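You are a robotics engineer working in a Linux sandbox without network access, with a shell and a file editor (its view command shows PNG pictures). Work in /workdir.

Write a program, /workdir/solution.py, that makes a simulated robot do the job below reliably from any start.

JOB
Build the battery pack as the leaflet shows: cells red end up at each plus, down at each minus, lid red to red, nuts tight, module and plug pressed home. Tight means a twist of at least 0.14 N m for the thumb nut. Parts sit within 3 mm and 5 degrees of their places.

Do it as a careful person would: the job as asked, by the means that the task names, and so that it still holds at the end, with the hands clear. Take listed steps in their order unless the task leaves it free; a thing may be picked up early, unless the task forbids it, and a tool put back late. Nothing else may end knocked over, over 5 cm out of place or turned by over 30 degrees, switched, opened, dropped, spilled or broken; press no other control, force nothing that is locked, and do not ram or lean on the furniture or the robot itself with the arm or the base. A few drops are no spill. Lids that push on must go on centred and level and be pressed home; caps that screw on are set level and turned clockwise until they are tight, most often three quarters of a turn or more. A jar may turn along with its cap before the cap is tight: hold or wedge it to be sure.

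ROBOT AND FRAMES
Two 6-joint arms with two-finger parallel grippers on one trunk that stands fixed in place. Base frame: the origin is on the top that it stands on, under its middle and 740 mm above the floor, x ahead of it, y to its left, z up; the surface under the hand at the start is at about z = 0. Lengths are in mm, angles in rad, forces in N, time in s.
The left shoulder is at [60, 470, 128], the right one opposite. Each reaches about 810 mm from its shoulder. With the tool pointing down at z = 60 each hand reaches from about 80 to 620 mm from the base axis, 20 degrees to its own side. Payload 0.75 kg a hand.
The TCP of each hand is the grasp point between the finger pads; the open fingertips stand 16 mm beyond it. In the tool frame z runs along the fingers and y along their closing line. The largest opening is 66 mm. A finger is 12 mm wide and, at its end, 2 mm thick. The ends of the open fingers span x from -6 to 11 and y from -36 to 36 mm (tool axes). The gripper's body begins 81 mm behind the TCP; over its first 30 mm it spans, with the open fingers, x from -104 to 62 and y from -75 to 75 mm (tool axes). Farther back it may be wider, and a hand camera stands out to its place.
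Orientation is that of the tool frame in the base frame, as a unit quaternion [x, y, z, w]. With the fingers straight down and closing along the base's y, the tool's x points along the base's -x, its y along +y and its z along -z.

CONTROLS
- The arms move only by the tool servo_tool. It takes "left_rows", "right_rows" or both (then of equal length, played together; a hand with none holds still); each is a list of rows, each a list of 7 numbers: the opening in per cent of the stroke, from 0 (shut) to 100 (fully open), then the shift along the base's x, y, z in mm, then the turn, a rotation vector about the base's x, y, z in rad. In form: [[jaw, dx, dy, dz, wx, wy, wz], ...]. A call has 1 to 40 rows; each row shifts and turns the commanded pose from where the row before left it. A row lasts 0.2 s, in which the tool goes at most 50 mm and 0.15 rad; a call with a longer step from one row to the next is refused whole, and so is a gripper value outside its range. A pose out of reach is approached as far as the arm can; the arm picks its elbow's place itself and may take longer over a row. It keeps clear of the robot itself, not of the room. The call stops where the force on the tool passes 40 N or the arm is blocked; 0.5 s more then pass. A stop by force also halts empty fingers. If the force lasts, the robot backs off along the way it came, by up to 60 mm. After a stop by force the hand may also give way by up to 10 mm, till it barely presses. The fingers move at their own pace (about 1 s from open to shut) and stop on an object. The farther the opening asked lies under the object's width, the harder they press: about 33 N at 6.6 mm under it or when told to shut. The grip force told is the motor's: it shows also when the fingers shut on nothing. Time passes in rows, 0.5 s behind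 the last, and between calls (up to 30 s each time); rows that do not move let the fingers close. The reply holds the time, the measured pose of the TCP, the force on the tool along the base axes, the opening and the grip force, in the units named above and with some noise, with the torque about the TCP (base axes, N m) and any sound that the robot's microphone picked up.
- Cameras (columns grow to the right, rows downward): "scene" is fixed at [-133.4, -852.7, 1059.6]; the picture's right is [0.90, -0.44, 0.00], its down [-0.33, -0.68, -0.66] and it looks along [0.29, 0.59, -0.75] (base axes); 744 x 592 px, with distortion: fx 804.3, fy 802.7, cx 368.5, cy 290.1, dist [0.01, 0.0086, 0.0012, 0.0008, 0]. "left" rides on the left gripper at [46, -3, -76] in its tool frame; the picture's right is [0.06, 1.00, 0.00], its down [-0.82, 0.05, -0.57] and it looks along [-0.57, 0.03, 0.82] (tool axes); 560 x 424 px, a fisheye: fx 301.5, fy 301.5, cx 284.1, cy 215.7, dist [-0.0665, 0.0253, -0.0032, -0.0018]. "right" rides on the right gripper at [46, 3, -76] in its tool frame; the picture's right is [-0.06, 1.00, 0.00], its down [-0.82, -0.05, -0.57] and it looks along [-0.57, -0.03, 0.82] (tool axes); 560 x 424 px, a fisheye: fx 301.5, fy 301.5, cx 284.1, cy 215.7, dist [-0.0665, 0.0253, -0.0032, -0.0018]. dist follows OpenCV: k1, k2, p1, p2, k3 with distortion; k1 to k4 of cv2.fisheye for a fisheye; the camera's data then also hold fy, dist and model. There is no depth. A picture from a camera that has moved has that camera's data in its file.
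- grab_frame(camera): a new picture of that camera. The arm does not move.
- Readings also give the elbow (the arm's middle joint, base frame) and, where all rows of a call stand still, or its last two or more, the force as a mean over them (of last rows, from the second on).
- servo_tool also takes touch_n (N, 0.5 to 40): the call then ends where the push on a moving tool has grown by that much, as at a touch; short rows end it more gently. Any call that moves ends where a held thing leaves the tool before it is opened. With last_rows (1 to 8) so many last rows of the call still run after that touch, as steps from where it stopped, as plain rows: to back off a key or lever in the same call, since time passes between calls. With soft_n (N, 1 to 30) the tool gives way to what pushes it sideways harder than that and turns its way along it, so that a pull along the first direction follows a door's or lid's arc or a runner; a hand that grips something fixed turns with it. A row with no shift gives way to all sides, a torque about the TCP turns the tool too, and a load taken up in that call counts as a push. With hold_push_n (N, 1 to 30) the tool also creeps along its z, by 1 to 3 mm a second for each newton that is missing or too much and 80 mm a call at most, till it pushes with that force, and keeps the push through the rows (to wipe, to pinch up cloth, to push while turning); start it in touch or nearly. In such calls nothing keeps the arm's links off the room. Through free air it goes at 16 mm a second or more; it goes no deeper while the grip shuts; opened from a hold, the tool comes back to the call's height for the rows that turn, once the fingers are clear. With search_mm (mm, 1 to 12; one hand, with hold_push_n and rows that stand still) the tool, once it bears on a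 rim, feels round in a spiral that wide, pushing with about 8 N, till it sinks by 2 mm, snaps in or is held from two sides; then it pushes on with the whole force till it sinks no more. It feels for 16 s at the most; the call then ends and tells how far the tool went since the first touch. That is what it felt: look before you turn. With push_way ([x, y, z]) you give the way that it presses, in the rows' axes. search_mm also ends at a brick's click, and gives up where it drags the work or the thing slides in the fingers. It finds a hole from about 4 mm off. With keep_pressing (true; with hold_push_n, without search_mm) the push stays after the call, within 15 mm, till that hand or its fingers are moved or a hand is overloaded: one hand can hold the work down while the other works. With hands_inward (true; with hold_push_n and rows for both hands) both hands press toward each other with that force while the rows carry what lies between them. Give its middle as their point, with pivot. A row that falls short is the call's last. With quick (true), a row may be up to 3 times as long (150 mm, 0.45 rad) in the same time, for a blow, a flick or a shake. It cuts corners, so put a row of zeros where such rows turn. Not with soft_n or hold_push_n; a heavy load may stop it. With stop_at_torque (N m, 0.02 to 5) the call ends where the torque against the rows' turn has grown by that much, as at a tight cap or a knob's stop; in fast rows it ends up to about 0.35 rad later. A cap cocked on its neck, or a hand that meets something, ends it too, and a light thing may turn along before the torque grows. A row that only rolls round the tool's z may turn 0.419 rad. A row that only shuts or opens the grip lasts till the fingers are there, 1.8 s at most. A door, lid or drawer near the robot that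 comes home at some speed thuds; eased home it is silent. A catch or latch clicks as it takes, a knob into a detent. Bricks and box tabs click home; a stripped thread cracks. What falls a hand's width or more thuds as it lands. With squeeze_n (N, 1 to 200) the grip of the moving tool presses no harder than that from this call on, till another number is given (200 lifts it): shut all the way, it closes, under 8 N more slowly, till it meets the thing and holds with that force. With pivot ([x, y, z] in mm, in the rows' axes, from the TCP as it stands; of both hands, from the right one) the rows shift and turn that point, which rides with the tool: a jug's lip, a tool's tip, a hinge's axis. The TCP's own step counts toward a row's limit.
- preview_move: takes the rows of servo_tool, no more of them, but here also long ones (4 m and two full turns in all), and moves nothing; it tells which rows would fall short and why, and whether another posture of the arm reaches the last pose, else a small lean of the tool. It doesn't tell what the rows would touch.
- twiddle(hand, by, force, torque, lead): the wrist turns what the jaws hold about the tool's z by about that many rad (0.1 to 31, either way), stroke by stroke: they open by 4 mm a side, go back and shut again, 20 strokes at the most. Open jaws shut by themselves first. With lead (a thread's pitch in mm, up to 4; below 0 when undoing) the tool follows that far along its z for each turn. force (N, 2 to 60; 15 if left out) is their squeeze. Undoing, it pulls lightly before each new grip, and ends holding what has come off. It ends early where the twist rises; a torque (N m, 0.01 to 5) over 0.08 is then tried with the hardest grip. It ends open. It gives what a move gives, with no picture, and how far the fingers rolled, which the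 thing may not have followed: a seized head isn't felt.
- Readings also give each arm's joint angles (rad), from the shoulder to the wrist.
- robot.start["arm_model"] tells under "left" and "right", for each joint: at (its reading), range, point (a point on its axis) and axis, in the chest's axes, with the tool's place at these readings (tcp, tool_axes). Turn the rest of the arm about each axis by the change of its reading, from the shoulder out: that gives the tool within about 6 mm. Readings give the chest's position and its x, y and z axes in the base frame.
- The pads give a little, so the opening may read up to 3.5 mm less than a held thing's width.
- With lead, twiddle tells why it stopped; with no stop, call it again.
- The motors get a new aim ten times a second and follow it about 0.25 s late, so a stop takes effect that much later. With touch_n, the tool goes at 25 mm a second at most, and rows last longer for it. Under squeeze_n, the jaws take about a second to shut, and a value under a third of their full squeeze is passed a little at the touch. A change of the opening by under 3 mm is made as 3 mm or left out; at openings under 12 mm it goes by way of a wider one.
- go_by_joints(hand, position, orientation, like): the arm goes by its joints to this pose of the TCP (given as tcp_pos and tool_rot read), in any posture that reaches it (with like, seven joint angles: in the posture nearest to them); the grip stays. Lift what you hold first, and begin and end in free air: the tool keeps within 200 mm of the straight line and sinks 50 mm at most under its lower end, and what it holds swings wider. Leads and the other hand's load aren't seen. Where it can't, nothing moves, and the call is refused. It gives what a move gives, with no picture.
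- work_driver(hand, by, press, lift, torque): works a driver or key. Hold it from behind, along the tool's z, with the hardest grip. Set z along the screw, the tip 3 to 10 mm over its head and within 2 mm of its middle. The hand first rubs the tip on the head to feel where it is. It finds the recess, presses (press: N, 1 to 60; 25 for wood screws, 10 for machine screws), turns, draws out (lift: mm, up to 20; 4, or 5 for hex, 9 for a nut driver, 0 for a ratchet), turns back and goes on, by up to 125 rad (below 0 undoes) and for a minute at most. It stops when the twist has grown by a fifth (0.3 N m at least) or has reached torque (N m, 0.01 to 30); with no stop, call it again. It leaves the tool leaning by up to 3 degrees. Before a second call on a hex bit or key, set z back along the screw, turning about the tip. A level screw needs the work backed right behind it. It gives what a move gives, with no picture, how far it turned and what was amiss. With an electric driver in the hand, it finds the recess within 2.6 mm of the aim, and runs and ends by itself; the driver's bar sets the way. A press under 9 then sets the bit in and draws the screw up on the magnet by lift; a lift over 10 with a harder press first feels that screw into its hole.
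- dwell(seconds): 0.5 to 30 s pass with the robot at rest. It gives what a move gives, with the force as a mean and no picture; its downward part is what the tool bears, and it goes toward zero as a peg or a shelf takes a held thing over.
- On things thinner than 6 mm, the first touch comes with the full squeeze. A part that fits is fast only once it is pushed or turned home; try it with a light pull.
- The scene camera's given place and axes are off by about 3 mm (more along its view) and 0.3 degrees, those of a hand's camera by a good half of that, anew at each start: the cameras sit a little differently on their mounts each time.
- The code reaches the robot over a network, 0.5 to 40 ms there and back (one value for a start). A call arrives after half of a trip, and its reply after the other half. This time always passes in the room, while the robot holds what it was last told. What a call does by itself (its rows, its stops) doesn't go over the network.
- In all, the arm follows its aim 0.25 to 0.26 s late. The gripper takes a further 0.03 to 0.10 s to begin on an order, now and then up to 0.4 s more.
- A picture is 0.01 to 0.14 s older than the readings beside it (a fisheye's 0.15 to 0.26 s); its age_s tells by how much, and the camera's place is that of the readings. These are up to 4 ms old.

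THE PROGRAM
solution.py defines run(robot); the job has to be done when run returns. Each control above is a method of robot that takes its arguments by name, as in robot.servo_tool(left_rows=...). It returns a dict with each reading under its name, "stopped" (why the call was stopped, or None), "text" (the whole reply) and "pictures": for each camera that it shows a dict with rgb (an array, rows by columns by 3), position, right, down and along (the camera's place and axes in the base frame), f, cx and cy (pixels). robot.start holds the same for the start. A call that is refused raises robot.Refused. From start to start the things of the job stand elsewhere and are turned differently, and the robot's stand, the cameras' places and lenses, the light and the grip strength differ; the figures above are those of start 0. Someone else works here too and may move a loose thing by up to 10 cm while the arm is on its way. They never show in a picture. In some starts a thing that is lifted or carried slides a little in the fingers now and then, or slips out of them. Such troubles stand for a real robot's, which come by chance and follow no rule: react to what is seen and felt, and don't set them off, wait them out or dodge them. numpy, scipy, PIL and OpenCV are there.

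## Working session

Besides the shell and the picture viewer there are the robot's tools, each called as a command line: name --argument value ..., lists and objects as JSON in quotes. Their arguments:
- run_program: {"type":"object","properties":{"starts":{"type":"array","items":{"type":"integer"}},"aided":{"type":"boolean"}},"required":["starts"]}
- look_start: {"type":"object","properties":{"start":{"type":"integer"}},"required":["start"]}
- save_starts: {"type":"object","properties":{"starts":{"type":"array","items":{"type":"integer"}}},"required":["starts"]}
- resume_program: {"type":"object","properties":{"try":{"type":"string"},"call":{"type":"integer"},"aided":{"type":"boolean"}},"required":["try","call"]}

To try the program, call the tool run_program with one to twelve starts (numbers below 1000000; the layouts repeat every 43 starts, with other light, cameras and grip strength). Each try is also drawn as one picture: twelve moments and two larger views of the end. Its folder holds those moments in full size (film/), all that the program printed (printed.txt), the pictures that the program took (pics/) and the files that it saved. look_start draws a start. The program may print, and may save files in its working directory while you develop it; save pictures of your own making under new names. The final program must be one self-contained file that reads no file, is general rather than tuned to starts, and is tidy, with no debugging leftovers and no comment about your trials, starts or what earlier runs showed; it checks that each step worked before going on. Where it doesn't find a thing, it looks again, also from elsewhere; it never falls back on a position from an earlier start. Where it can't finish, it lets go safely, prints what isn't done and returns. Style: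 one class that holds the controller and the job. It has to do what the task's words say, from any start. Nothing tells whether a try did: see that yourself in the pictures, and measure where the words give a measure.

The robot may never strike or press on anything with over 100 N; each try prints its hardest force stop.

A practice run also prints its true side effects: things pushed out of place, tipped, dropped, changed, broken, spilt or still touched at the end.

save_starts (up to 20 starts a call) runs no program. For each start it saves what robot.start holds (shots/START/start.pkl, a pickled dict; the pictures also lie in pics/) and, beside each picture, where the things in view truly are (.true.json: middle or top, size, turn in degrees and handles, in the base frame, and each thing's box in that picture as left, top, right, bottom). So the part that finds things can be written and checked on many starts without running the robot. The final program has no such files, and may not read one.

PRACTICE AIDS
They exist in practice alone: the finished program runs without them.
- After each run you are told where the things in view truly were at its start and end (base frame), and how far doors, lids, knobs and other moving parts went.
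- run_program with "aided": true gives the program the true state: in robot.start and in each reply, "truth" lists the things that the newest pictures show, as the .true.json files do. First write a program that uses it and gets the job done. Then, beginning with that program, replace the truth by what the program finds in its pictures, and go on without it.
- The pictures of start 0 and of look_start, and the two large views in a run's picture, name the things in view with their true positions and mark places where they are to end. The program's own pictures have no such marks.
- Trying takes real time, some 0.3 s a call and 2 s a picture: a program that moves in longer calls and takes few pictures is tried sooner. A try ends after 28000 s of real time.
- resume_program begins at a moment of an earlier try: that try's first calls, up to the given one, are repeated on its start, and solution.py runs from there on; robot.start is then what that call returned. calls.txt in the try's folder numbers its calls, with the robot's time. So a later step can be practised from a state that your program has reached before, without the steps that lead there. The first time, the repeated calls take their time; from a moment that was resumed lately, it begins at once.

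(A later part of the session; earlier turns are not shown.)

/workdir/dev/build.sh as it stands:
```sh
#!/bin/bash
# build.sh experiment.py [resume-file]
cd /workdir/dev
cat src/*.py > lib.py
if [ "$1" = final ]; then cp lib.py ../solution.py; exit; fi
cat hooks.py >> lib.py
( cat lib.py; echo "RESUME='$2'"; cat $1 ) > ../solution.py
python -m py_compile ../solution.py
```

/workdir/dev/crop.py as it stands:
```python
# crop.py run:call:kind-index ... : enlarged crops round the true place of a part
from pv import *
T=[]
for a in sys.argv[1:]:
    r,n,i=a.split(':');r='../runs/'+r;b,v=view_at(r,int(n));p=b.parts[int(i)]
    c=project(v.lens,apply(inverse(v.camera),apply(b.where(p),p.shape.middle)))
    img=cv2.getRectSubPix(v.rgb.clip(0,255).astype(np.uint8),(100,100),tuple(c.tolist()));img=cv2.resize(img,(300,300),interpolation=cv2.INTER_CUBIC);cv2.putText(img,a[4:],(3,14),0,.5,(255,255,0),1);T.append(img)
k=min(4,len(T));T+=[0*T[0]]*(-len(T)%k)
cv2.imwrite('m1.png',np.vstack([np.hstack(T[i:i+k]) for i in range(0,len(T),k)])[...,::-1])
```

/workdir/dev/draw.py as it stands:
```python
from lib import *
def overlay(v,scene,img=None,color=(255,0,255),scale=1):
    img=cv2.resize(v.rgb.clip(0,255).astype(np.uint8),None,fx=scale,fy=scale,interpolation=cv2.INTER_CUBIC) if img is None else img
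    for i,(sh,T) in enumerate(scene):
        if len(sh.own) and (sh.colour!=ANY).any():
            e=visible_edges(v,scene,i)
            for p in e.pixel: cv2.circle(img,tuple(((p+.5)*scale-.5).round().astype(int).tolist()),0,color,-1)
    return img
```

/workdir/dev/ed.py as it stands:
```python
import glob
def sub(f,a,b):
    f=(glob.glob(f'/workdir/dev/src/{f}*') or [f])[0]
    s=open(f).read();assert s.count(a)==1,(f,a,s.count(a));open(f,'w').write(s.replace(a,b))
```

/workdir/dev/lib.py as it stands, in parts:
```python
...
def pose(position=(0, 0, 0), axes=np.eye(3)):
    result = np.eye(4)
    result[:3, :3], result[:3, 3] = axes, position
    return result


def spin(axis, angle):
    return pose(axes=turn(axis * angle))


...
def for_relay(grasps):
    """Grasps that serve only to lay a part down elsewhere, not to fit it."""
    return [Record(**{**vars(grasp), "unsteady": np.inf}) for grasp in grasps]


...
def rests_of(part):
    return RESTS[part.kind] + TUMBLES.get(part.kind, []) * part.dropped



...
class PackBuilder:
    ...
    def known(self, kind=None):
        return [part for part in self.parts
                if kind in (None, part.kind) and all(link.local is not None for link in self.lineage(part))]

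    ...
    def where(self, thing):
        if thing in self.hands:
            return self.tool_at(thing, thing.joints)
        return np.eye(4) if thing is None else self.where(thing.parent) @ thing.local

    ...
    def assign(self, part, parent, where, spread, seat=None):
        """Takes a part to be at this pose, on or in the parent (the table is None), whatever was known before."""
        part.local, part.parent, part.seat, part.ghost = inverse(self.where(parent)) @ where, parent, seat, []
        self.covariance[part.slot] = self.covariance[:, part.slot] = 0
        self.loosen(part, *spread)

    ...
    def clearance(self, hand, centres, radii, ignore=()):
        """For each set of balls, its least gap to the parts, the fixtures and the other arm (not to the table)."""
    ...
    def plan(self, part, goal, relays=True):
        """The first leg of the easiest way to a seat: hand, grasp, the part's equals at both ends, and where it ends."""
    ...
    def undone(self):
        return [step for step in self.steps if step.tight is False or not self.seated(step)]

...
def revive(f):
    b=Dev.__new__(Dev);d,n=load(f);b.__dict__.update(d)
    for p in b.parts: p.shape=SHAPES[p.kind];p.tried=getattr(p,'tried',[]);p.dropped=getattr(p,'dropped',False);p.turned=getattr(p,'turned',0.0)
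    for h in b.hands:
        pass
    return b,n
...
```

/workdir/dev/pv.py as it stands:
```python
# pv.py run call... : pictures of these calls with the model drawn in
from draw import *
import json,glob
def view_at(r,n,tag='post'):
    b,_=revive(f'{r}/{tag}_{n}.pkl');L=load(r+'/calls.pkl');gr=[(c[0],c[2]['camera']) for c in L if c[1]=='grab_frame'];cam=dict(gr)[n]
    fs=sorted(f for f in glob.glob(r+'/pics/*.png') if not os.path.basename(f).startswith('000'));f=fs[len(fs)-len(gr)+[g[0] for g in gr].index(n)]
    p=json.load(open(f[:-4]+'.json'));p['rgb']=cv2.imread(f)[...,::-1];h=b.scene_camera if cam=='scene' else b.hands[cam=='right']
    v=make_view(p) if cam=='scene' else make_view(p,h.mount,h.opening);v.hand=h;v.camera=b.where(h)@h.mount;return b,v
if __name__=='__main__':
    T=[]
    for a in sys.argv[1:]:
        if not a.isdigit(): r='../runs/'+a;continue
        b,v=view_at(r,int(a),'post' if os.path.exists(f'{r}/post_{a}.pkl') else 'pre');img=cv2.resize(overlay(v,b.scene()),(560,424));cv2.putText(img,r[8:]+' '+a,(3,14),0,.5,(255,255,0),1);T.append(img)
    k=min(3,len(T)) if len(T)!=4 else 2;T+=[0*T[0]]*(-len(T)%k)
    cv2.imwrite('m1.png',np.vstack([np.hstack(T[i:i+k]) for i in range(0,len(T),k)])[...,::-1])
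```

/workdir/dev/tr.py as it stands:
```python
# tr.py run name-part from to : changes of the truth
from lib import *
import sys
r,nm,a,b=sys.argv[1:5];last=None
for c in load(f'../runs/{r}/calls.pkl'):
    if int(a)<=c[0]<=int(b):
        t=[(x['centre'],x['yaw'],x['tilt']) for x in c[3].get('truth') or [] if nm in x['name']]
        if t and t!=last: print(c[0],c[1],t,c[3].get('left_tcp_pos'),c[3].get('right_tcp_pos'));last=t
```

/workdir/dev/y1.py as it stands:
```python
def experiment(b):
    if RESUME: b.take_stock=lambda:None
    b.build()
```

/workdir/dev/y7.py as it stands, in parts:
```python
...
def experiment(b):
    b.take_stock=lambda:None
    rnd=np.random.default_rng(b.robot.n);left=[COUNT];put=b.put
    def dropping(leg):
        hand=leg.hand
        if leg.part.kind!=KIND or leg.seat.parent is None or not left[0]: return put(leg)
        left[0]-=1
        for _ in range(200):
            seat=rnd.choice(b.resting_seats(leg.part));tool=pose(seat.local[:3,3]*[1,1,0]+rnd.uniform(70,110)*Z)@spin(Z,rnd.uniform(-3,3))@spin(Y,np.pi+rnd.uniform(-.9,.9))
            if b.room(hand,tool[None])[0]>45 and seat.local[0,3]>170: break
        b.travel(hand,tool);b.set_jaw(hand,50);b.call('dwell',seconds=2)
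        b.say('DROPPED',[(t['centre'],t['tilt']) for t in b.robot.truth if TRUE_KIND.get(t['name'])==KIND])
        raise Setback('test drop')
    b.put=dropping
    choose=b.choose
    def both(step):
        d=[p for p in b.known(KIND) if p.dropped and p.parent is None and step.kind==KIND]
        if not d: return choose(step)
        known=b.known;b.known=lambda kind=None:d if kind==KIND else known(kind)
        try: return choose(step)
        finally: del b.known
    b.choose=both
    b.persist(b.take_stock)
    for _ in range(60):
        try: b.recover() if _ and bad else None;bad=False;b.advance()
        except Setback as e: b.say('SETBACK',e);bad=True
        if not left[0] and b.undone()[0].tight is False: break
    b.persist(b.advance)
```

```bash
cd /workdir/dev; export OMP_NUM_THREADS=1; grep -v "  fit\|nudge\|go_by\|seen\|checkpoint" ../runs/043_start50/log.txt | cut -c1-160 | awk '$1>=421' | head -90; python crop.py 043_start50:259:10 043_start50:349:10 043_start50:377:10 043_start50:421:10
```

```text
421   try_out nu10 tilt 0 0.44 [([344.0, -15.0, 8.0], 180)]
421   try_out nu10 tilt 60 0.30 [([344.0, -15.0, 8.0], 180)]
421   try_out nu10 tilt 90 0.39 [([344.0, -15.0, 8.0], 180)]
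421   try_out nu10 tilt 180 0.82 [([344.0, -15.0, 8.0], 180)]
421   spot r nu10 True 0.98 [344. -12.  16.] [ 0. -3. -0.]
421 SETBACK no way to bring the nut to its place
424   choose nu10 left 0.77 6.89 [348.6  -42.12  10.16]
433   set_jaw F [-0.  2.  2.] w 19.1
442   lower True [0.4 0.5]
446   release nu10 [ 0.   -0.14 -1.42 -0.04 -0.    0.  ]
446   choose nu10 right -0.71 2.53 [325. -50.   0.]
456   set_jaw F [-0. -1.  3.] w 19.1
465   lower True [0.6 2.1]
469   release nu10 [ 0.53 -0.06  0.    0.   -0.   -0.31]
469   choose nu10 right -1.0 0.12 direct
478   set_jaw F [-1. -0.  6.] w 19.1
483 ! dwell [] None
483 DROPPED [([299.0, -49.0, 8.0], 0), ([419.0, -108.0, 8.0], 0)]
483 SETBACK test drop
488   try_out nu10 tilt 0 0.98 [([299.0, -49.0, 8.0], 0)]
488   try_out nu10 tilt 60 0.71 [([299.0, -49.0, 8.0], 0)]
488   try_out nu10 tilt 90 0.55 [([299.0, -49.0, 8.0], 0)]
488   try_out nu10 tilt 180 0.65 [([299.0, -49.0, 8.0], 0)]
488   spot s nu10 True 0.96 [300. -46.   0.] [-1. -3.  0.]
491   try_out nu10 tilt 0 0.88 [([299.0, -49.0, 8.0], 0)]
491   try_out nu10 tilt 60 0.49 [([299.0, -49.0, 8.0], 0)]
491   try_out nu10 tilt 90 0.40 [([299.0, -49.0, 8.0], 0)]
491   try_out nu10 tilt 180 0.29 [([299.0, -49.0, 8.0], 0)]
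491   spot r nu10 True 0.96 [300. -47.   0.] [-1. -2.  0.]
491   choose nu10 right -1.0 0.15 direct
499   set_jaw F [-0. -0.  4.] w 19.1
504 ! dwell [] None
504 DROPPED [([358.0, 1.0, 10.0], 90), ([419.0, -108.0, 8.0], 0)]
504 SETBACK test drop
509   try_out nu10 tilt 0 0.62 [([358.0, 1.0, 10.0], 90)]
509   try_out nu10 tilt 60 0.60 [([358.0, 1.0, 10.0], 90)]
509   try_out nu10 tilt 90 0.70 [([358.0, 1.0, 10.0], 90)]
509   try_out nu10 tilt 180 0.61 [([358.0, 1.0, 10.0], 90)]
509   spot s nu10 True 0.95 [357.  -4.  10.] [-1. -3. -0.]
512   try_out nu10 tilt 0 0.50 [([358.0, 1.0, 10.0], 90)]
512   try_out nu10 tilt 60 0.48 [([358.0, 1.0, 10.0], 90)]
512   try_out nu10 tilt 90 0.74 [([358.0, 1.0, 10.0], 90)]
512   try_out nu10 tilt 180 0.45 [([358.0, 1.0, 10.0], 90)]
512   spot r nu10 True 0.97 [356.  -5.  10.] [-0. -1. -0.]
512 SETBACK no way to bring the nut to its place
515 SETBACK no way to bring the nut to its place
518 SETBACK no way to bring the nut to its place
520 SETBACK no way to bring the nut to its place
522 SETBACK no way to bring the nut to its place
524 SETBACK no way to bring the nut to its place
526 SETBACK no way to bring the nut to its place
528 SETBACK no way to bring the nut to its place
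530 SETBACK no way to bring the nut to its place
532 SETBACK no way to bring the nut to its place
534 SETBACK no way to bring the nut to its place
536 SETBACK no way to bring the nut to its place
538 SETBACK no way to bring the nut to its place
540 SETBACK no way to bring the nut to its place
542 SETBACK no way to bring the nut to its place
544 SETBACK no way to bring the nut to its place
546 SETBACK no way to bring the nut to its place
548 SETBACK no way to bring the nut to its place
550 SETBACK no way to bring the nut to its place
552 SETBACK no way to bring the nut to its place
554 SETBACK no way to bring the nut to its place
556 SETBACK no way to bring the nut to its place
558 SETBACK no way to bring the nut to its place
560 SETBACK no way to bring the nut to its place
562 SETBACK no way to bring the nut to its place
564 SETBACK no way to bring the nut to its place
566 SETBACK no way to bring the nut to its place
568 SETBACK no way to bring the nut to its place
570 SETBACK no way to bring the nut to its place
572 SETBACK no way to bring the nut to its place
574 SETBACK no way to bring the nut to its place
576 SETBACK no way to bring the nut to its place
578 SETBACK no way to bring the nut to its place
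578 SETBACK no way to bring the nut to its place
580 SETBACK no way to bring the nut to its place
582 SETBACK no way to bring the nut to its place
584 SETBACK no way to bring the nut to its place
586 SETBACK no way to bring the nut to its place
588 SETBACK no way to bring the nut to its place
590 SETBACK no way to bring the nut to its place
592 SETBACK no way to bring the nut to its place
594 SETBACK no way to bring the nut to its place
594 Traceback (most recent call last):
  File "solution.py", line 2007, in run
    experiment(b)
    ~~~~~~~~~~^^^
```

View /workdir/dev/m1.png

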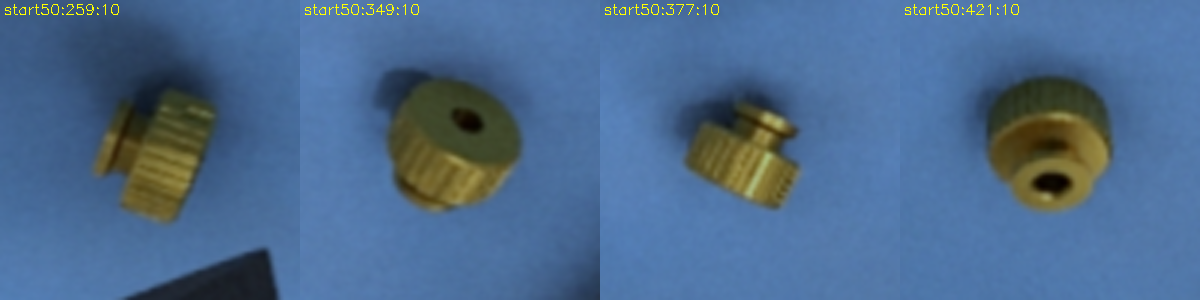

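```bash
cd /workdir/dev; export OMP_NUM_THREADS=1; python - <<'EOF'
from ed import sub
sub('45','''    nut=fan((0, 0, 11.5), [Y], 20.2, 10.5, [0]) + for_relay(
        fan((0, 0, 11.5), [Y], 20.2, 10.5, (15, -15, 30, -30, 45, -45)) + fan((0, 0, 9), [Y], 20.2, 13, (140, -140))),''','''    nut=fan((0, 0, 11.5), [Y], 20.2, 10.5, [0])
    + for_relay(fan((0, 0, 11.5), [Y], 20.2, 10.5, both_ways(15, 30, 45, 60, 75, 90, 105, 120))
                + fan((0, 0, 9), [Y], 20.2, 13, both_ways(140, 160, 179))),''')
sub('45','''def fan(''','''def both_ways(*leans):
    return [way * lean for lean in leans for way in (1, -1)]


def fan(''')
sub('45','''(0, 15, -15, 30, -30), (x / 90)''','''[0, *both_ways(15, 30)], (x / 90)''')
sub('45','''(0, 12, -12, 24, -24, 36, -36))''','''[0, *both_ways(12, 24, 36)])''')
sub('45','''(35, -35, 45, -45, 55, -55), 0.5)''','''both_ways(35, 45, 55), 0.5)''')
sub('45','''13.3, (15, -15, 30, -30), 0.1)''','''13.3, both_ways(15, 30), 0.1)''')
sub('45','''46, 12, (20, -20, 35, -35), 0.5))''','''46, 12, both_ways(20, 35), 0.5))''')
sub('45','''[0, *np.outer((35, 45, 55, 72, 90, 108, 125), (1, -1)).ravel()]))''','''[0, *both_ways(35, 45, 55, 72, 90, 108, 125)]))''')
EOF
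./build.sh y1.py; cat > n7.py <<'EOF'
from lib import *
import glob
class R:
    truth=None;n=0
    def say(s,*a): pass
rnd=np.random.default_rng(1);res=[]
cks=[]
for d in sorted(glob.glob('../runs/04[01]*')):
    n=[int(l.split()[0]) for l in open(d+'/log.txt') if 'choose nu' in l][0];cks.append(f'{d}/ck_{n}.pkl')
for f in cks[:int(sys.argv[1])]:
    b,_=revive(f);b.robot=R();st=b.undone()[0];p=b.known('nut')[0];p.dropped=True;out=[]
    for k in range(4):
        while True:
            xy=b.where(b.cradle)[:2,3]+rnd.normal(0,110,2);W=pose((*xy,0))@spin(Z,rnd.uniform(-3.2,3.2))@rests_of(p)[[1,2,2,3][k]]
            if b.clearance(None,W[None,None,:3,3],np.array([12]),[p])[0]>15 and xy[0]<480: break
        b.assign(p,None,W,(1,.01));t=time.time();leg=b.plan(p,st.seat);out.append('%.1f(%.1fs)'%(leg.cost,time.time()-t)+(str(xy.round()) if leg.cost>99 else ''))
    real_print(f[8:],*out)
EOF
python n7.py 12
```

```text
040_start43/ck_244.pkl 4.2(3.8s) 3.9(3.5s) 2.9(3.4s) 5.7(3.3s)
040_start51/ck_296.pkl 2.0(3.1s) 2.8(3.3s) 2.8(3.2s) 5.0(3.4s)
040_start55/ck_244.pkl 3.4(3.1s) 2.6(3.4s) 3.9(3.4s) 5.6(3.1s)
040_start58/ck_246.pkl 2.3(3.9s) 4.9(3.6s) 2.8(3.6s) 4.6(4.0s)
040_start61/ck_240.pkl 0.9(0.1s) 5.4(4.1s) 5.8(4.6s) 5.2(4.5s)
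040_start62/ck_232.pkl 2.0(3.7s) 3.5(3.4s) 4.4(3.9s) 4.9(3.5s)
040_start67/ck_333.pkl 3.6(3.7s) 3.4(4.2s) 2.6(3.8s) 7.9(3.8s)
040_start71/ck_258.pkl 0.7(0.1s) 3.6(3.7s) 2.3(3.6s) 5.4(3.5s)
040_start80/ck_262.pkl 2.2(3.5s) 5.5(3.5s) 5.0(3.8s) 7.7(3.7s)
040_start81/ck_273.pkl 1.9(3.7s) 2.5(3.7s) 5.4(3.8s) 4.9(3.8s)
040_start82/ck_275.pkl 0.3(0.1s) 2.3(3.7s) 3.1(3.3s) 4.5(3.4s)
040_start84/ck_317.pkl 2.2(3.7s) 6.4(3.9s) 5.8(3.6s) 6.9(4.0s)
```

```bash
cd /workdir/dev; export OMP_NUM_THREADS=1; grep "choose nu\|choose ce" ../runs/041_start46/log.txt | head -12; sed -i 's/if b.room(hand,tool\[None\])\[0\]>45 and/if KIND=="cell": tool=pose(seat.local[:3,3]*[1,1,0]+36*Z)@spin(Z,rnd.uniform(-3,3))@spin(Y,np.pi*(b.where(leg.part)[2,2]<0))@inverse(leg.part.local)\n            if b.room(hand,tool[None])[0]>35 and/' y7.py; cat y7.py | head -14; ./build.sh y7.py /workdir/runs/041_start46/ck_286.pkl; ls ../runs/041_start46/ck_28*
```

```text
30   choose ce3 left -0.98 0.27 direct
53   choose ce6 left -0.98 0.26 direct
126   choose ce7 left -0.82 1.96 direct
153   choose ce2 left 1.0 0.16 direct
179   choose ce4 left 1.0 0.17 direct
204   choose ce5 left 1.0 0.15 direct
287   choose nu11 right -1.0 0.13 direct
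320   choose nu10 right -1.0 0.15 direct
441   choose nu11 left -0.97 0.26 direct
451   choose nu11 left -0.97 0.26 direct
460   choose nu11 left -0.97 0.28 direct
KIND,COUNT='nut',6
def experiment(b):
    b.take_stock=lambda:None
    rnd=np.random.default_rng(b.robot.n);left=[COUNT];put=b.put
    def dropping(leg):
        hand=leg.hand
        if leg.part.kind!=KIND or leg.seat.parent is None or not left[0]: return put(leg)
        left[0]-=1
        for _ in range(200):
            seat=rnd.choice(b.resting_seats(leg.part));tool=pose(seat.local[:3,3]*[1,1,0]+rnd.uniform(70,110)*Z)@spin(Z,rnd.uniform(-3,3))@spin(Y,np.pi+rnd.uniform(-.9,.9))
            if KIND=="cell": tool=pose(seat.local[:3,3]*[1,1,0]+36*Z)@spin(Z,rnd.uniform(-3,3))@spin(Y,np.pi*(b.where(leg.part)[2,2]<0))@inverse(leg.part.local)
            if b.room(hand,tool[None])[0]>35 and seat.local[0,3]>170: break
        b.travel(hand,tool);b.set_jaw(hand,50);b.call('dwell',seconds=2)
        b.say('DROPPED',[(t['centre'],t['tilt']) for t in b.robot.truth if TRUE_KIND.get(t['name'])==KIND])
../runs/041_start46/ck_282.pkl
../runs/041_start46/ck_285.pkl
../runs/041_start46/ck_287.pkl
```

```bash
cd /workdir/dev; ./build.sh y7.py /workdir/runs/041_start46/ck_287.pkl
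```

```text
(no output)
```

resume_program --try "041_start46" --call 287 --aided true

```text
start 46: the program ran to its end; ended at 2151 s after 733 calls; force stops 0; side effects: none; picture: runs/044_start46/film.png
truly, at the start (base frame, mm): cell cradle middle [184.0, -7.0, 45.0], turned -169.0 degrees; teal cell middle [96.0, 120.0, 38.0], turned -130.0 degrees; teal cell middle [90.0, 175.0, 38.0], turned -80.0 degrees; teal cell middle [41.0, 116.0, 38.0], turned -30.0 degrees; teal cell middle [66.0, 146.0, 38.0], turned 20.0 degrees; teal cell middle [196.0, 342.0, 9.0], turned -158.0 degrees; teal cell middle [72.0, 91.0, 38.0], turned 120.0 degrees; yellow cell spacer middle [28.0, -227.0, 6.0], turned 96.0 degrees; contact lid middle [191.0, -200.0, 10.0], turned -95.0 degrees; thumb nut middle [261.0, -185.0, 8.0], turned 4.0 degrees; thumb nut middle [289.0, -118.0, 8.0], turned -99.0 degrees; blue protection module middle [267.0, 276.0, 9.0], turned -169.0 degrees; orange link plug middle [240.0, -114.0, 6.0], turned -4.0 degrees; battery pack leaflet middle [480.0, 143.0, 133.0], turned -100.0 degrees; cell stand middle [81.0, 133.0, 10.0], turned -130.0 degrees
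truly, at the end (base frame, mm): cell cradle middle [183.0, -5.0, 45.0], turned -167.0 degrees; teal cell middle [237.0, 7.0, 42.0], turned -121.0 degrees; teal cell middle [129.0, -18.0, 43.0], turned -160.0 degrees; teal cell middle [194.0, -3.0, 42.0], turned -8.0 degrees; teal cell middle [172.0, -8.0, 43.0], turned 163.0 degrees; teal cell middle [151.0, -13.0, 43.0], turned -2.0 degrees; teal cell middle [215.0, 2.0, 42.0], turned -133.0 degrees; yellow cell spacer middle [183.0, -5.0, 69.0], turned 13.0 degrees; contact lid middle [183.0, -5.0, 84.0], turned -167.0 degrees; thumb nut middle [260.0, 12.0, 93.0], turned 132.0 degrees; thumb nut middle [289.0, -118.0, 8.0], turned -99.0 degrees; blue protection module middle [267.0, 276.0, 9.0], turned -169.0 degrees; orange link plug middle [240.0, -114.0, 6.0], turned -4.0 degrees; cell stand middle [81.0, 134.0, 10.0], turned -130.0 degrees; battery pack leaflet middle [480.0, 143.0, 133.0], turned -100.0 degrees
0 setbacks; real 976 s
```

```bash
cd /workdir/dev; grep -v "  fit\|nudge\|go_by\|seen\|checkpoint\|set_jaw\|spot\|roll" ../runs/044_start46/log.txt | cut -c1-130 | awk '{if($2=="try_out"){printf "%s:%s ",$5,$6; last=$0} else {if(last){sub(/.*\[\(/,"",last);print last};last="";print}}' | head -120; sed -i "s/^KIND,COUNT=.*/KIND,COUNT='cell',4/; s/if not left\[0\] and b.undone()\[0\].tight is False: break/if not left[0] and (b.undone()[0].tight is False or KIND=='cell' and b.seated(b.steps[0])): break/" y7.py; ./build.sh y7.py /workdir/runs/041_start46/ck_30.pkl
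```

```text
287   choose nu11 right -1.0 0.13 direct
301 ! dwell [] None
301 DROPPED [([343.0, -257.0, 8.0], 180), ([289.0, -118.0, 8.0], 0)]
301 SETBACK test drop
0:0.78 60:0.70 90:0.50 180:0.80 0:0.52 60:0.42 90:0.74 180:0.91 [343.0, -257.0, 8.0], 180)]
310   choose nu11 right 0.77 7.53 [ 154.64 -106.52   10.16]
327   lower True [2.8 1. ]
331   release nu11 [-0.01  1.18  1.   -2.36 -0.    0.  ]
331   choose nu11 right -0.0 4.65 [345.24 -94.96   5.6 ]
350   lower True [1.6 1.6]
354   release nu11 [ 0.18 -0.57  0.31 -0.28 -0.    0.01]
354   choose nu11 right -1.0 0.32 direct
368 ! dwell [] None
368 DROPPED [([165.0, 89.0, 8.0], 180), ([289.0, -118.0, 8.0], 0)]
368 SETBACK test drop
0:0.84 60:0.51 90:0.65 180:0.92 0:0.47 60:0.48 90:0.61 180:0.87 [165.0, 89.0, 8.0], 180)]
378   choose nu11 right 1.0 7.53 [ 350. -100.   16.]
399   lower True [2.5 1.3]
403   release nu11 [ 0.11 -1.79  0.   -0.   -0.    0.24]
403   choose nu11 right 0.77 4.77 [192.2  123.24  10.16]
421   lower False [0.6 7.5]
425   lower False [ 2.6 10. ]
426    bias 12 [ 0.    0.01  0.02 -0.03 -0.02  0.05] [ 2.48 10.24  7.43  1.84  2.2   4.15]
429   lower False [ 1.6 16.9]
430 SETBACK the right arm falls short of its aim
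433   choose nu11 right 0.8 7.33 [292.19  76.71  10.16]
439   lower True [1.3 0.9]
443   release nu11 [ 0.01 -1.02  0.26 -0.9   0.    0.  ]
443   choose nu11 left -0.26 3.94 [325.15  93.07   5.6 ]
461   lower True [2.4 0.2]
465   release nu11 [-1.08 -0.39 -1.86 -0.48 -0.   -0.11]
465   choose nu11 left -1.0 0.57 direct
479 ! dwell [] None
479 DROPPED [([296.0, 83.0, 10.0], 90), ([289.0, -118.0, 8.0], 0)]
479 SETBACK test drop
0:0.44 60:0.29 90:0.82 180:0.45 0:0.57 60:0.57 90:0.78 180:0.30 [296.0, 83.0, 10.0], 90)]
489   choose nu11 left -0.71 2.57 [275. 100.   0.]
509   lower False [ 5.9 10.5]
513   lower False [2.9 7.1]
517   lower False [1.3 5. ]
521   lower False [2.8 5.2]
525   lower False [3.1 4.7]
529   lower False [2.7 4.7]
533   lower False [2.8 4. ]
533 SETBACK the nut doesn't go into its place
536   choose nu11 left -1.0 2.01 [275. 100.   0.]
542   lower False [0.7 4. ]
546   lower False [3.6 3.9]
550   lower False [2.8 3.8]
554   lower False [2.7 3.7]
558   lower False [2.6 3.5]
562   lower False [6.3 3.5]
566   lower True [2.  3.4]
570   release nu11 [-3.52  0.96  0.   -0.   -0.   -0.03]
570   choose nu11 left -1.0 0.15 direct
585 ! dwell [] None
585 DROPPED [([206.0, 89.0, 10.0], 90), ([289.0, -118.0, 8.0], 0)]
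585 SETBACK test drop
0:0.62 60:0.62 90:0.84 180:0.81 0:0.39 60:0.67 90:0.84 180:0.45 [206.0, 89.0, 10.0], 90)]
594   choose nu11 left -0.71 2.77 [250. 100.   0.]
612   lower False [0.2 4.2]
616   lower False [2.6 7.6]
620   lower False [4.1 7.9]
624   lower False [3.3 7. ]
628   lower False [4.9 8.5]
632   lower False [2.5 7.6]
636   lower False [3.8 8.9]
636 SETBACK the nut doesn't go into its place
639   choose nu11 left -0.61 2.25 [248.69  93.2    5.6 ]
646   lower True [1.5 0.3]
650   release nu11 [ 0.66  0.7   1.15 -0.49  0.   -0.04]
650   choose nu11 left -1.0 0.43 direct
663 ! dwell [] None
663 DROPPED [([168.0, 114.0, 8.0], 180), ([289.0, -118.0, 8.0], 0)]
663 SETBACK test drop
0:0.84 60:0.64 90:0.59 180:0.88 0:0.48 60:0.43 90:0.46 180:0.77 [168.0, 114.0, 8.0], 180)]
671   choose nu11 left 0.77 8.00 [180.24  81.05  10.16]
676 SETBACK the nut is not where it was
0:0.77 60:0.68 90:0.66 180:0.88 0:0.54 60:0.37 90:0.43 180:0.84 [168.0, 114.0, 8.0], 180)]
684   choose nu11 left 0.77 7.71 [292.58  78.    10.16]
700   lower True [5.  2.4]
704   release nu11 [ 0.    0.23 -3.83 -0.27 -0.    0.  ]
704   choose nu11 left 0.77 5.12 [192.14  98.52  10.16]
721   lower True [1.2 0.1]
725   release nu11 [ 0.01  1.   -1.36  1.49  0.    0.  ]
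725   choose nu11 left -0.71 2.60 [175.  75.   0.]
743   lower True [1.2 2.7]
747   release nu11 [-0.35 -0.87 -0.    0.   -0.   -0.35]
747   choose nu11 right -1.0 0.16 direct
761 ! dwell [] None
761 DROPPED [([399.0, -111.0, 10.0], 90), ([289.0, -118.0, 8.0], 0)]
761 SETBACK test drop
0:0.86 60:0.57 90:0.66 180:0.70 0:0.65 60:0.31 90:0.41 180:0.36 [399.0, -111.0, 10.0], 90)]
770   choose nu11 right -0.97 1.92 [175. 100.   0.]
781 SETBACK the nut sits askew in the fingers
784   choose nu11 right -0.97 1.77 [ 125. -125.    0.]
790   lower False [2.6 3.8]
794   lower False [4.3 3.7]
799   lower False [4.3 4.2]
804   lower False [4.6 4. ]
808   lower False [4.6 3.8]
813 SETBACK the nut sits askew in the fingers
816   choose nu11 right -0.97 1.77 [150.  75.   0.]
819 SETBACK the nut sits askew in the fingers
822   choose nu11 right -0.97 1.77 [150.  75.   0.]
826 SETBACK the nut sits askew in the fingers
829   choose nu11 right -0.96 1.79 [175.  75.   0.]
831 SETBACK the nut sits askew in the fingers
834   choose nu11 right -0.96 1.78 [150.  75.   0.]
836 SETBACK the nut sits askew in the fingers
839   choose nu11 right -0.96 1.80 [175.  75.   0.]
845   lower True [2.3 1.7]
0:0.29 60:0.31 90:0.71 180:0.25 [170.0, 83.0, 10.0], 90)]
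849 SETBACK the nut is not where it was
0:0.34 60:0.23 90:0.72 180:0.44 [170.0, 83.0, 10.0], 90)]
857   choose nu11 left 0.5 5.47 [318.15 101.01   5.6 ]
874   lower True [1.1 0.7]
878   release nu11 [-0.55 -1.5  -0.95 -0.15 -0.    0.15]
878   choose nu11 left -0.71 2.53 [250. 100.   0.]
896   lower True [1.8 3. ]
```

resume_program --try "041_start46" --call 30 --aided true

```text
start 46: the program ran to its end; ended at 400 s after 149 calls; force stops 0; side effects: none; picture: runs/045_start46/film.png
truly, at the start (base frame, mm): cell cradle middle [184.0, -7.0, 45.0], turned -169.0 degrees; teal cell middle [96.0, 120.0, 38.0], turned -130.0 degrees; teal cell middle [90.0, 175.0, 38.0], turned -80.0 degrees; teal cell middle [41.0, 116.0, 38.0], turned -30.0 degrees; teal cell middle [66.0, 146.0, 38.0], turned 20.0 degrees; teal cell middle [196.0, 342.0, 9.0], turned -158.0 degrees; teal cell middle [72.0, 91.0, 38.0], turned 120.0 degrees; yellow cell spacer middle [28.0, -227.0, 6.0], turned 96.0 degrees; contact lid middle [191.0, -200.0, 10.0], turned -95.0 degrees; thumb nut middle [261.0, -185.0, 8.0], turned 4.0 degrees; thumb nut middle [289.0, -118.0, 8.0], turned -99.0 degrees; blue protection module middle [267.0, 276.0, 9.0], turned -169.0 degrees; orange link plug middle [240.0, -114.0, 6.0], turned -4.0 degrees; battery pack leaflet middle [480.0, 143.0, 133.0], turned -100.0 degrees; cell stand middle [81.0, 133.0, 10.0], turned -130.0 degrees
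truly, at the end (base frame, mm): cell cradle middle [184.0, -7.0, 45.0], turned -169.0 degrees; teal cell middle [238.0, 4.0, 43.0], turned 115.0 degrees; teal cell middle [90.0, 175.0, 38.0], turned -80.0 degrees; teal cell middle [195.0, -6.0, 43.0], turned -8.0 degrees; teal cell middle [66.0, 146.0, 38.0], turned 20.0 degrees; teal cell middle [196.0, 342.0, 9.0], turned -158.0 degrees; teal cell middle [72.0, 91.0, 38.0], turned 120.0 degrees; yellow cell spacer middle [28.0, -227.0, 6.0], turned 96.0 degrees; contact lid middle [191.0, -200.0, 10.0], turned -95.0 degrees; thumb nut middle [261.0, -185.0, 8.0], turned 4.0 degrees; thumb nut middle [289.0, -118.0, 8.0], turned -99.0 degrees; blue protection module middle [267.0, 276.0, 9.0], turned -169.0 degrees; orange link plug middle [240.0, -114.0, 6.0], turned -4.0 degrees; cell stand middle [81.0, 133.0, 10.0], turned -130.0 degrees; battery pack leaflet middle [480.0, 143.0, 133.0], turned -100.0 degrees
0 setbacks; real 154 s
```

```bash
cd /workdir/dev; grep -v "  fit\|nudge\|go_by\|seen\|checkpoint\|set_jaw\|roll" ../runs/045_start46/log.txt | cut -c1-220 | head -70
```

```text
30   choose ce3 left -0.98 0.27 direct
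43 ! dwell [] None
43 DROPPED [([274.0, 101.0, 33.0], 0), ([90.0, 175.0, 38.0], 180), ([41.0, 116.0, 38.0], 0), ([66.0, 146.0, 38.0], 180), ([196.0, 342.0, 9.0], 90), ([72.0, 91.0, 38.0], 180)]
43 SETBACK test drop
48   count_cells [('ce2', -1), ('ce4', -1), ('ce5', -1), ('ce6', 1)]
48   spot s ce3 True 0.32 [277. 100.  32.] [-3.  1.  1.]
51   count_cells []
51   spot l ce3 True 0.26 [278. 100.  32.] [-4.  1.  1.]
51   choose ce3 left -1.0 0.10 direct
65 ! dwell [] None
65 DROPPED [([270.0, 102.0, 33.0], 0), ([90.0, 175.0, 38.0], 180), ([41.0, 116.0, 38.0], 0), ([66.0, 146.0, 38.0], 180), ([196.0, 342.0, 9.0], 90), ([72.0, 91.0, 38.0], 180)]
65 SETBACK test drop
71   count_cells [('ce2', -1), ('ce4', -1), ('ce5', -1), ('ce6', 1)]
71   spot s ce3 True 0.33 [273. 101.  32.] [-3.  1.  1.]
74   count_cells []
74   spot l ce3 True 0.26 [274. 101.  32.] [-4.  1.  1.]
74   choose ce3 left -1.0 0.11 direct
89 ! dwell [] None
89 DROPPED [([321.0, 102.0, 33.0], 0), ([90.0, 175.0, 38.0], 180), ([41.0, 116.0, 38.0], 0), ([66.0, 146.0, 38.0], 180), ([196.0, 342.0, 9.0], 90), ([72.0, 91.0, 38.0], 180)]
89 SETBACK test drop
94   count_cells [('ce2', -1), ('ce4', -1), ('ce5', -1), ('ce6', 1)]
94   spot s ce3 True 0.30 [324. 100.  32.] [-3.  2.  1.]
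97   count_cells []
97   spot l ce3 True 0.26 [325. 100.  32.] [-4.  2.  1.]
97   choose ce3 left -0.98 0.16 direct
110 ! dwell [] None
110 DROPPED [([225.0, 127.0, 33.0], 0), ([90.0, 175.0, 38.0], 180), ([41.0, 116.0, 38.0], 0), ([66.0, 146.0, 38.0], 180), ([196.0, 342.0, 9.0], 90), ([72.0, 91.0, 38.0], 180)]
110 SETBACK test drop
115   count_cells [('ce2', -1), ('ce4', -1), ('ce5', -1), ('ce6', 1)]
115   spot s ce3 True 0.31 [227. 125.  32.] [-2.  2.  1.]
118   count_cells []
118   spot l ce3 True 0.25 [227. 126.  32.] [-2.  1.  1.]
118   choose ce3 left -0.98 0.16 direct
137   lower True [0.7 0.3]
141   release ce3 [ 0.94 -0.42  1.55  0.14 -0.51 -0.  ]
141   choose ce6 left -0.98 0.26 direct
161   lower False [ 1.1 14.5]
167   lower False [ 2.7 14.3]
175   lower True [0.3 1.7]
179   release ce6 [-0.51  0.32  1.6  -0.11  0.18 -0.  ]
```

```bash
cd /workdir/dev; export OMP_NUM_THREADS=1; awk '($1>=412 && $1<=430) || ($1>=498 && $1<=517) || ($1>=603 && $1<=620)' ../runs/044_start46/log.txt | grep -v "  fit" | cut -c1-110; python tr.py 044_start46 nut 410 430 | cut -c1-150;  python tr.py 044_start46 nut 496 517 | cut -c1-150; python tr.py 044_start46 nut 603 620 | cut -c1-150; python pv.py 044_start46 421 509 612 616
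```

```text
412   set_jaw F [-2. -1.  2.] w 19.0
414   seen nu11 0.75 0.84 2402
417   seen nu11 0.45 0.85 2400
417   seen nu11 0.77 0.85 2349
419   seen nu11 0.85 0.82 2364
420   nudge [-0.7  0.9 13.6] F [0. 2. 1.] w 19.0
421   nudge [-0.6 -0.1  9.4] F [0. 4. 0.] w 19.0
421   lower False [0.6 7.5]
423   seen nu11 0.81 0.74 2362
424   nudge [ 0.2  2.3 15.4] F [ 0. -0.  1.] w 19.0
425   nudge [ 0.4  1.7 11.9] F [-0. -2.  1.] w 19.0
425   lower False [ 2.6 10. ]
426    bias 12 [ 0.    0.01  0.02 -0.03 -0.02  0.05] [ 2.48 10.24  7.43  1.84  2.2   4.15]
427   seen nu11 0.91 0.77 2360
428   nudge [ 0.8  2.1 18.8] F [-1.  6. -2.] w 19.0
429   nudge [ 0.7  1.8 18.5] F [ 0.  1. -1.] w 19.0
429   lower False [ 1.6 16.9]
430 SETBACK the right arm falls short of its aim
498   nudge [ 0.6 -1.8  1.8] F [ 1. -3. -3.] w 32.1
499   nudge [-0.5 -0.1  0.3] F [ 0. -3. -1.] w 32.1
500   set_jaw F [ 2. -3.  1.] w 19.0
502   seen nu11 0.16 0.52 2961 hidden [-1.  4. -6.]
502   seen nu11 0.10 0.52 2958 hidden [-1.  4. -6.]
502   seen nu11 0.34 0.50 4020
502   seen nu11 0.48 0.56 3638
505   seen nu11 0.33 0.70 3625
505   seen nu11 0.33 0.70 3624
505   seen nu11 0.41 0.73 3499
507   seen nu11 0.34 0.74 3463
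507   seen nu11 0.34 0.74 3424
508   nudge [-0.2 -5.  12. ] F [-4.  7. 25.] w 18.9
509   nudge [ 0.5 -6.1 12.2] F [-3.  6. 22.] w 18.9
509   lower False [ 5.9 10.5]
511   seen nu11 0.32 0.75 3279
512   nudge [-0.4 -4.5  8. ] F [-2.  0. 20.] w 18.9
513   nudge [-0.2 -4.6  8. ] F [-2.  0. 21.] w 18.9
513   lower False [2.9 7.1]
515   seen nu11 0.29 0.71 3238
516   nudge [0.9 2.8 7. ] F [-6. 12. 19.] w 18.9
517   nudge [1.7 2.  6.9] F [-2.  4. 18.] w 18.9
517   lower False [1.3 5. ]
603   set_jaw F [-1.  3.  1.] w 19.0
605   seen nu11 0.78 0.63 3005
608   seen nu11 0.16 0.60 3005 hidden [-3.  2. -0.]
608   seen nu11 0.92 0.65 2937
610   seen nu11 0.79 0.66 2943
611   nudge [0.  0.  5.9] F [-6.  6. 18.] w 19.0
612   nudge [0.2 0.  6. ] F [-2.  3. 16.] w 19.0
612   lower False [0.2 4.2]
614   seen nu11 0.71 0.66 2940
615   nudge [ 1.3 -2.8  9.2] F [-2.  3. 16.] w 19.0
616   nudge [ 1.4 -2.8  9.3] F [-3.  2. 20.] w 19.0
616   lower False [2.6 7.6]
618   seen nu11 0.70 0.66 2934
619   nudge [ 3.2 -0.6  9.4] F [-8. 11. 19.] w 19.0
620   nudge [ 4.4 -1.1  9.8] F [-4.  8. 24.] w 19.0
620   lower False [4.1 7.9]
410 servo_tool [([348.0, -92.0, 8.0], 126.0, 180), ([289.0, -118.0, 8.0], -99.0, 0)] [314.2, 469.9, 240.7] [358.2, -101.0, 24.5]
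412 servo_tool [([346.0, -93.0, 8.0], 128.0, 180), ([289.0, -118.0, 8.0], -99.0, 0)] [314.2, 469.9, 240.7] [355.7, -99.8, 17.7]
413 servo_tool [([346.0, -94.0, 45.0], 128.0, 180), ([289.0, -118.0, 8.0], -99.0, 0)] [314.2, 469.9, 240.8] [354.3, -99.9, 55.9]
415 servo_tool [([200.0, 130.0, 58.0], -94.0, 94), ([289.0, -118.0, 8.0], -99.0, 0)] [314.2, 469.9, 240.8] [184.9, 133.0, 64.2]
416 servo_tool [([200.0, 129.0, 40.0], -93.0, 94), ([289.0, -118.0, 8.0], -99.0, 0)] [314.2, 469.9, 240.8] [184.9, 131.2, 45.1]
418 servo_tool [([199.0, 132.0, 23.0], -77.0, 90), ([289.0, -118.0, 8.0], -99.0, 0)] [314.2, 469.9, 240.9] [182.9, 133.3, 26.9]
420 servo_tool [([199.0, 131.0, 22.0], -77.0, 90), ([289.0, -118.0, 8.0], -99.0, 0)] [314.2, 469.9, 240.9] [182.7, 132.5, 25.9]
421 servo_tool [([199.0, 130.0, 18.0], -77.0, 90), ([289.0, -118.0, 8.0], -99.0, 0)] [314.2, 469.9, 240.9] [182.8, 131.5, 21.7]
422 servo_tool [([200.0, 128.0, 22.0], -73.0, 89), ([289.0, -118.0, 8.0], -99.0, 0)] [314.2, 469.9, 240.9] [184.1, 129.4, 26.3]
424 servo_tool [([201.0, 132.0, 24.0], -69.0, 88), ([289.0, -118.0, 8.0], -99.0, 0)] [314.2, 469.9, 240.9] [184.7, 133.7, 27.8]
425 servo_tool [([201.0, 132.0, 21.0], -69.0, 88), ([289.0, -118.0, 8.0], -99.0, 0)] [314.2, 469.9, 240.9] [184.9, 133.1, 24.3]
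426 servo_tool [([199.0, 131.0, 29.0], -67.0, 88), ([289.0, -118.0, 8.0], -99.0, 0)] [314.2, 469.9, 240.9] [182.8, 132.3, 32.5]
428 servo_tool [([199.0, 132.0, 28.0], -66.0, 88), ([289.0, -118.0, 8.0], -99.0, 0)] [314.2, 469.9, 240.9] [182.6, 132.6, 31.1]
429 servo_tool [([199.0, 131.0, 27.0], -66.0, 88), ([289.0, -118.0, 8.0], -99.0, 0)] [314.2, 469.9, 240.9] [182.5, 132.3, 30.8]
430 servo_tool [([198.0, 133.0, 41.0], -70.0, 88), ([289.0, -118.0, 8.0], -99.0, 0)] [314.2, 469.9, 240.9] [181.8, 134.2, 45.4]
496 servo_tool [([296.0, 83.0, 10.0], 60.0, 90), ([289.0, -118.0, 8.0], -99.0, 0)] [296.1, 86.2, 21.7] [313.6, -471.7, 242.2]
500 servo_tool [([296.0, 82.0, 10.0], 60.0, 90), ([289.0, -118.0, 8.0], -99.0, 0)] [294.5, 85.6, 23.5] [313.7, -471.7, 242.2]
501 servo_tool [([295.0, 84.0, 43.0], 63.0, 89), ([289.0, -118.0, 8.0], -99.0, 0)] [293.4, 88.4, 61.5] [313.7, -471.6, 242.2]
503 servo_tool [([275.0, 108.0, 25.0], -139.0, 39), ([289.0, -118.0, 8.0], -99.0, 0)] [281.5, 117.9, 41.7] [313.7, -471.6, 242.1]
506 servo_tool [([276.0, 109.0, 10.0], -139.0, 42), ([289.0, -118.0, 8.0], -99.0, 0)] [282.1, 118.1, 26.8] [313.7, -471.6, 242.1]
508 servo_tool [([276.0, 105.0, 9.0], -147.0, 60), ([289.0, -118.0, 8.0], -99.0, 0)] [280.6, 113.5, 23.9] [313.7, -471.6, 242.1]
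509 servo_tool [([276.0, 104.0, 9.0], -148.0, 60), ([289.0, -118.0, 8.0], -99.0, 0)] [281.5, 112.3, 24.2] [313.7, -471.6, 242.1]
510 servo_tool [([276.0, 106.0, 10.0], -148.0, 60), ([289.0, -118.0, 8.0], -99.0, 0)] [280.8, 114.5, 24.3] [313.7, -471.6, 242.1]
512 servo_tool [([276.0, 107.0, 9.0], -145.0, 60), ([289.0, -118.0, 8.0], -99.0, 0)] [280.6, 115.0, 24.0] [313.7, -471.6, 242.1]
513 servo_tool [([276.0, 106.0, 9.0], -145.0, 60), ([289.0, -118.0, 8.0], -99.0, 0)] [280.8, 114.9, 24.0] [313.7, -471.6, 242.1]
514 servo_tool [([275.0, 113.0, 10.0], -153.0, 64), ([289.0, -118.0, 8.0], -99.0, 0)] [280.8, 119.8, 25.0] [313.7, -471.6, 242.1]
516 servo_tool [([276.0, 111.0, 10.0], -155.0, 65), ([289.0, -118.0, 8.0], -99.0, 0)] [281.4, 118.2, 25.0] [313.7, -471.6, 242.1]
517 servo_tool [([276.0, 110.0, 10.0], -153.0, 65), ([289.0, -118.0, 8.0], -99.0, 0)] [281.9, 117.6, 24.8] [313.7, -471.6, 242.1]
603 servo_tool [([205.0, 89.0, 10.0], -180.0, 90), ([289.0, -118.0, 8.0], -99.0, 0)] [201.5, 93.1, 19.8] [313.9, -471.4, 242.6]
604 servo_tool [([204.0, 88.0, 50.0], 180.0, 90), ([289.0, -118.0, 8.0], -99.0, 0)] [200.6, 94.1, 58.3] [313.9, -471.3, 242.6]
606 servo_tool [([244.0, 99.0, 39.0], 34.0, 5), ([289.0, -118.0, 8.0], -99.0, 0)] [247.9, 110.4, 45.6] [313.9, -471.3, 242.6]
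607 servo_tool [([246.0, 102.0, 38.0], 37.0, 1), ([289.0, -118.0, 8.0], -99.0, 0)] [250.4, 113.1, 44.3] [313.9, -471.3, 242.6]
609 servo_tool [([249.0, 104.0, 20.0], 37.0, 6), ([289.0, -118.0, 8.0], -99.0, 0)] [253.2, 114.8, 26.4] [313.9, -471.3, 242.6]
611 servo_tool [([248.0, 104.0, 14.0], 37.0, 6), ([289.0, -118.0, 8.0], -99.0, 0)] [252.0, 115.7, 20.0] [313.9, -471.3, 242.6]
612 servo_tool [([248.0, 104.0, 14.0], 38.0, 6), ([289.0, -118.0, 8.0], -99.0, 0)] [252.2, 115.7, 20.1] [313.9, -471.3, 242.6]
613 servo_tool [([248.0, 105.0, 18.0], 37.0, 7), ([289.0, -118.0, 8.0], -99.0, 0)] [252.2, 115.6, 24.0] [313.9, -471.3, 242.6]
615 servo_tool [([250.0, 103.0, 17.0], 37.0, 7), ([289.0, -118.0, 8.0], -99.0, 0)] [253.8, 114.3, 23.0] [313.9, -471.3, 242.6]
617 servo_tool [([246.0, 106.0, 18.0], 37.0, 7), ([289.0, -118.0, 8.0], -99.0, 0)] [250.7, 117.2, 24.1] [313.9, -471.3, 242.6]
619 servo_tool [([250.0, 103.0, 17.0], 38.0, 7), ([289.0, -118.0, 8.0], -99.0, 0)] [254.3, 114.4, 23.2] [313.9, -471.3, 242.6]
620 servo_tool [([251.0, 103.0, 17.0], 38.0, 7), ([289.0, -118.0, 8.0], -99.0, 0)] [255.4, 113.9, 23.6] [313.9, -471.3, 242.6]Traceback (most recent call last):
  File "/workdir/dev/pv.py", line 13, in <module>
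    b,v=view_at(r,int(a),'post' if os.path.exists(f'{r}/post_{a}.pkl') else 'pre');img=cv2.resize(overlay(v,b.scene()),(560,424));cv2.putText(img,r[8:]+' '+a,(3,14),0,.5,(255,255,0),1);T.append(img)
        ~~~~~~~^^^^^^^^^^^^^^^^^^^^^^^^^^^^^^^^^^^^^^^^^^^^^^^^^^^^^^^^^^^^^^^^^^^
  File "/workdir/dev/pv.py", line 5, in view_at
    b,_=revive(f'{r}/{tag}_{n}.pkl');L=load(r+'/calls.pkl');gr=[(c[0],c[2]['camera']) for c in L if c[1]=='grab_frame'];cam=dict(gr)[n]
        ~~~~~~^^^^^^^^^^^^^^^^^^^^^^
  File "/workdir/dev/lib.py", line 1997, in revive
    b=Dev.__new__(Dev);d,n=load(f);b.__dict__.update(d)
                           ~~~~^^^
  File "/workdir/dev/lib.py", line 1995, in load
    def load(f): return Loader(open(f,'rb')).load()
                               ~~~~^^^^^^^^
FileNotFoundError: [Errno 2] No such file or directory: '../runs/044_start46/pre_421.pkl'
```

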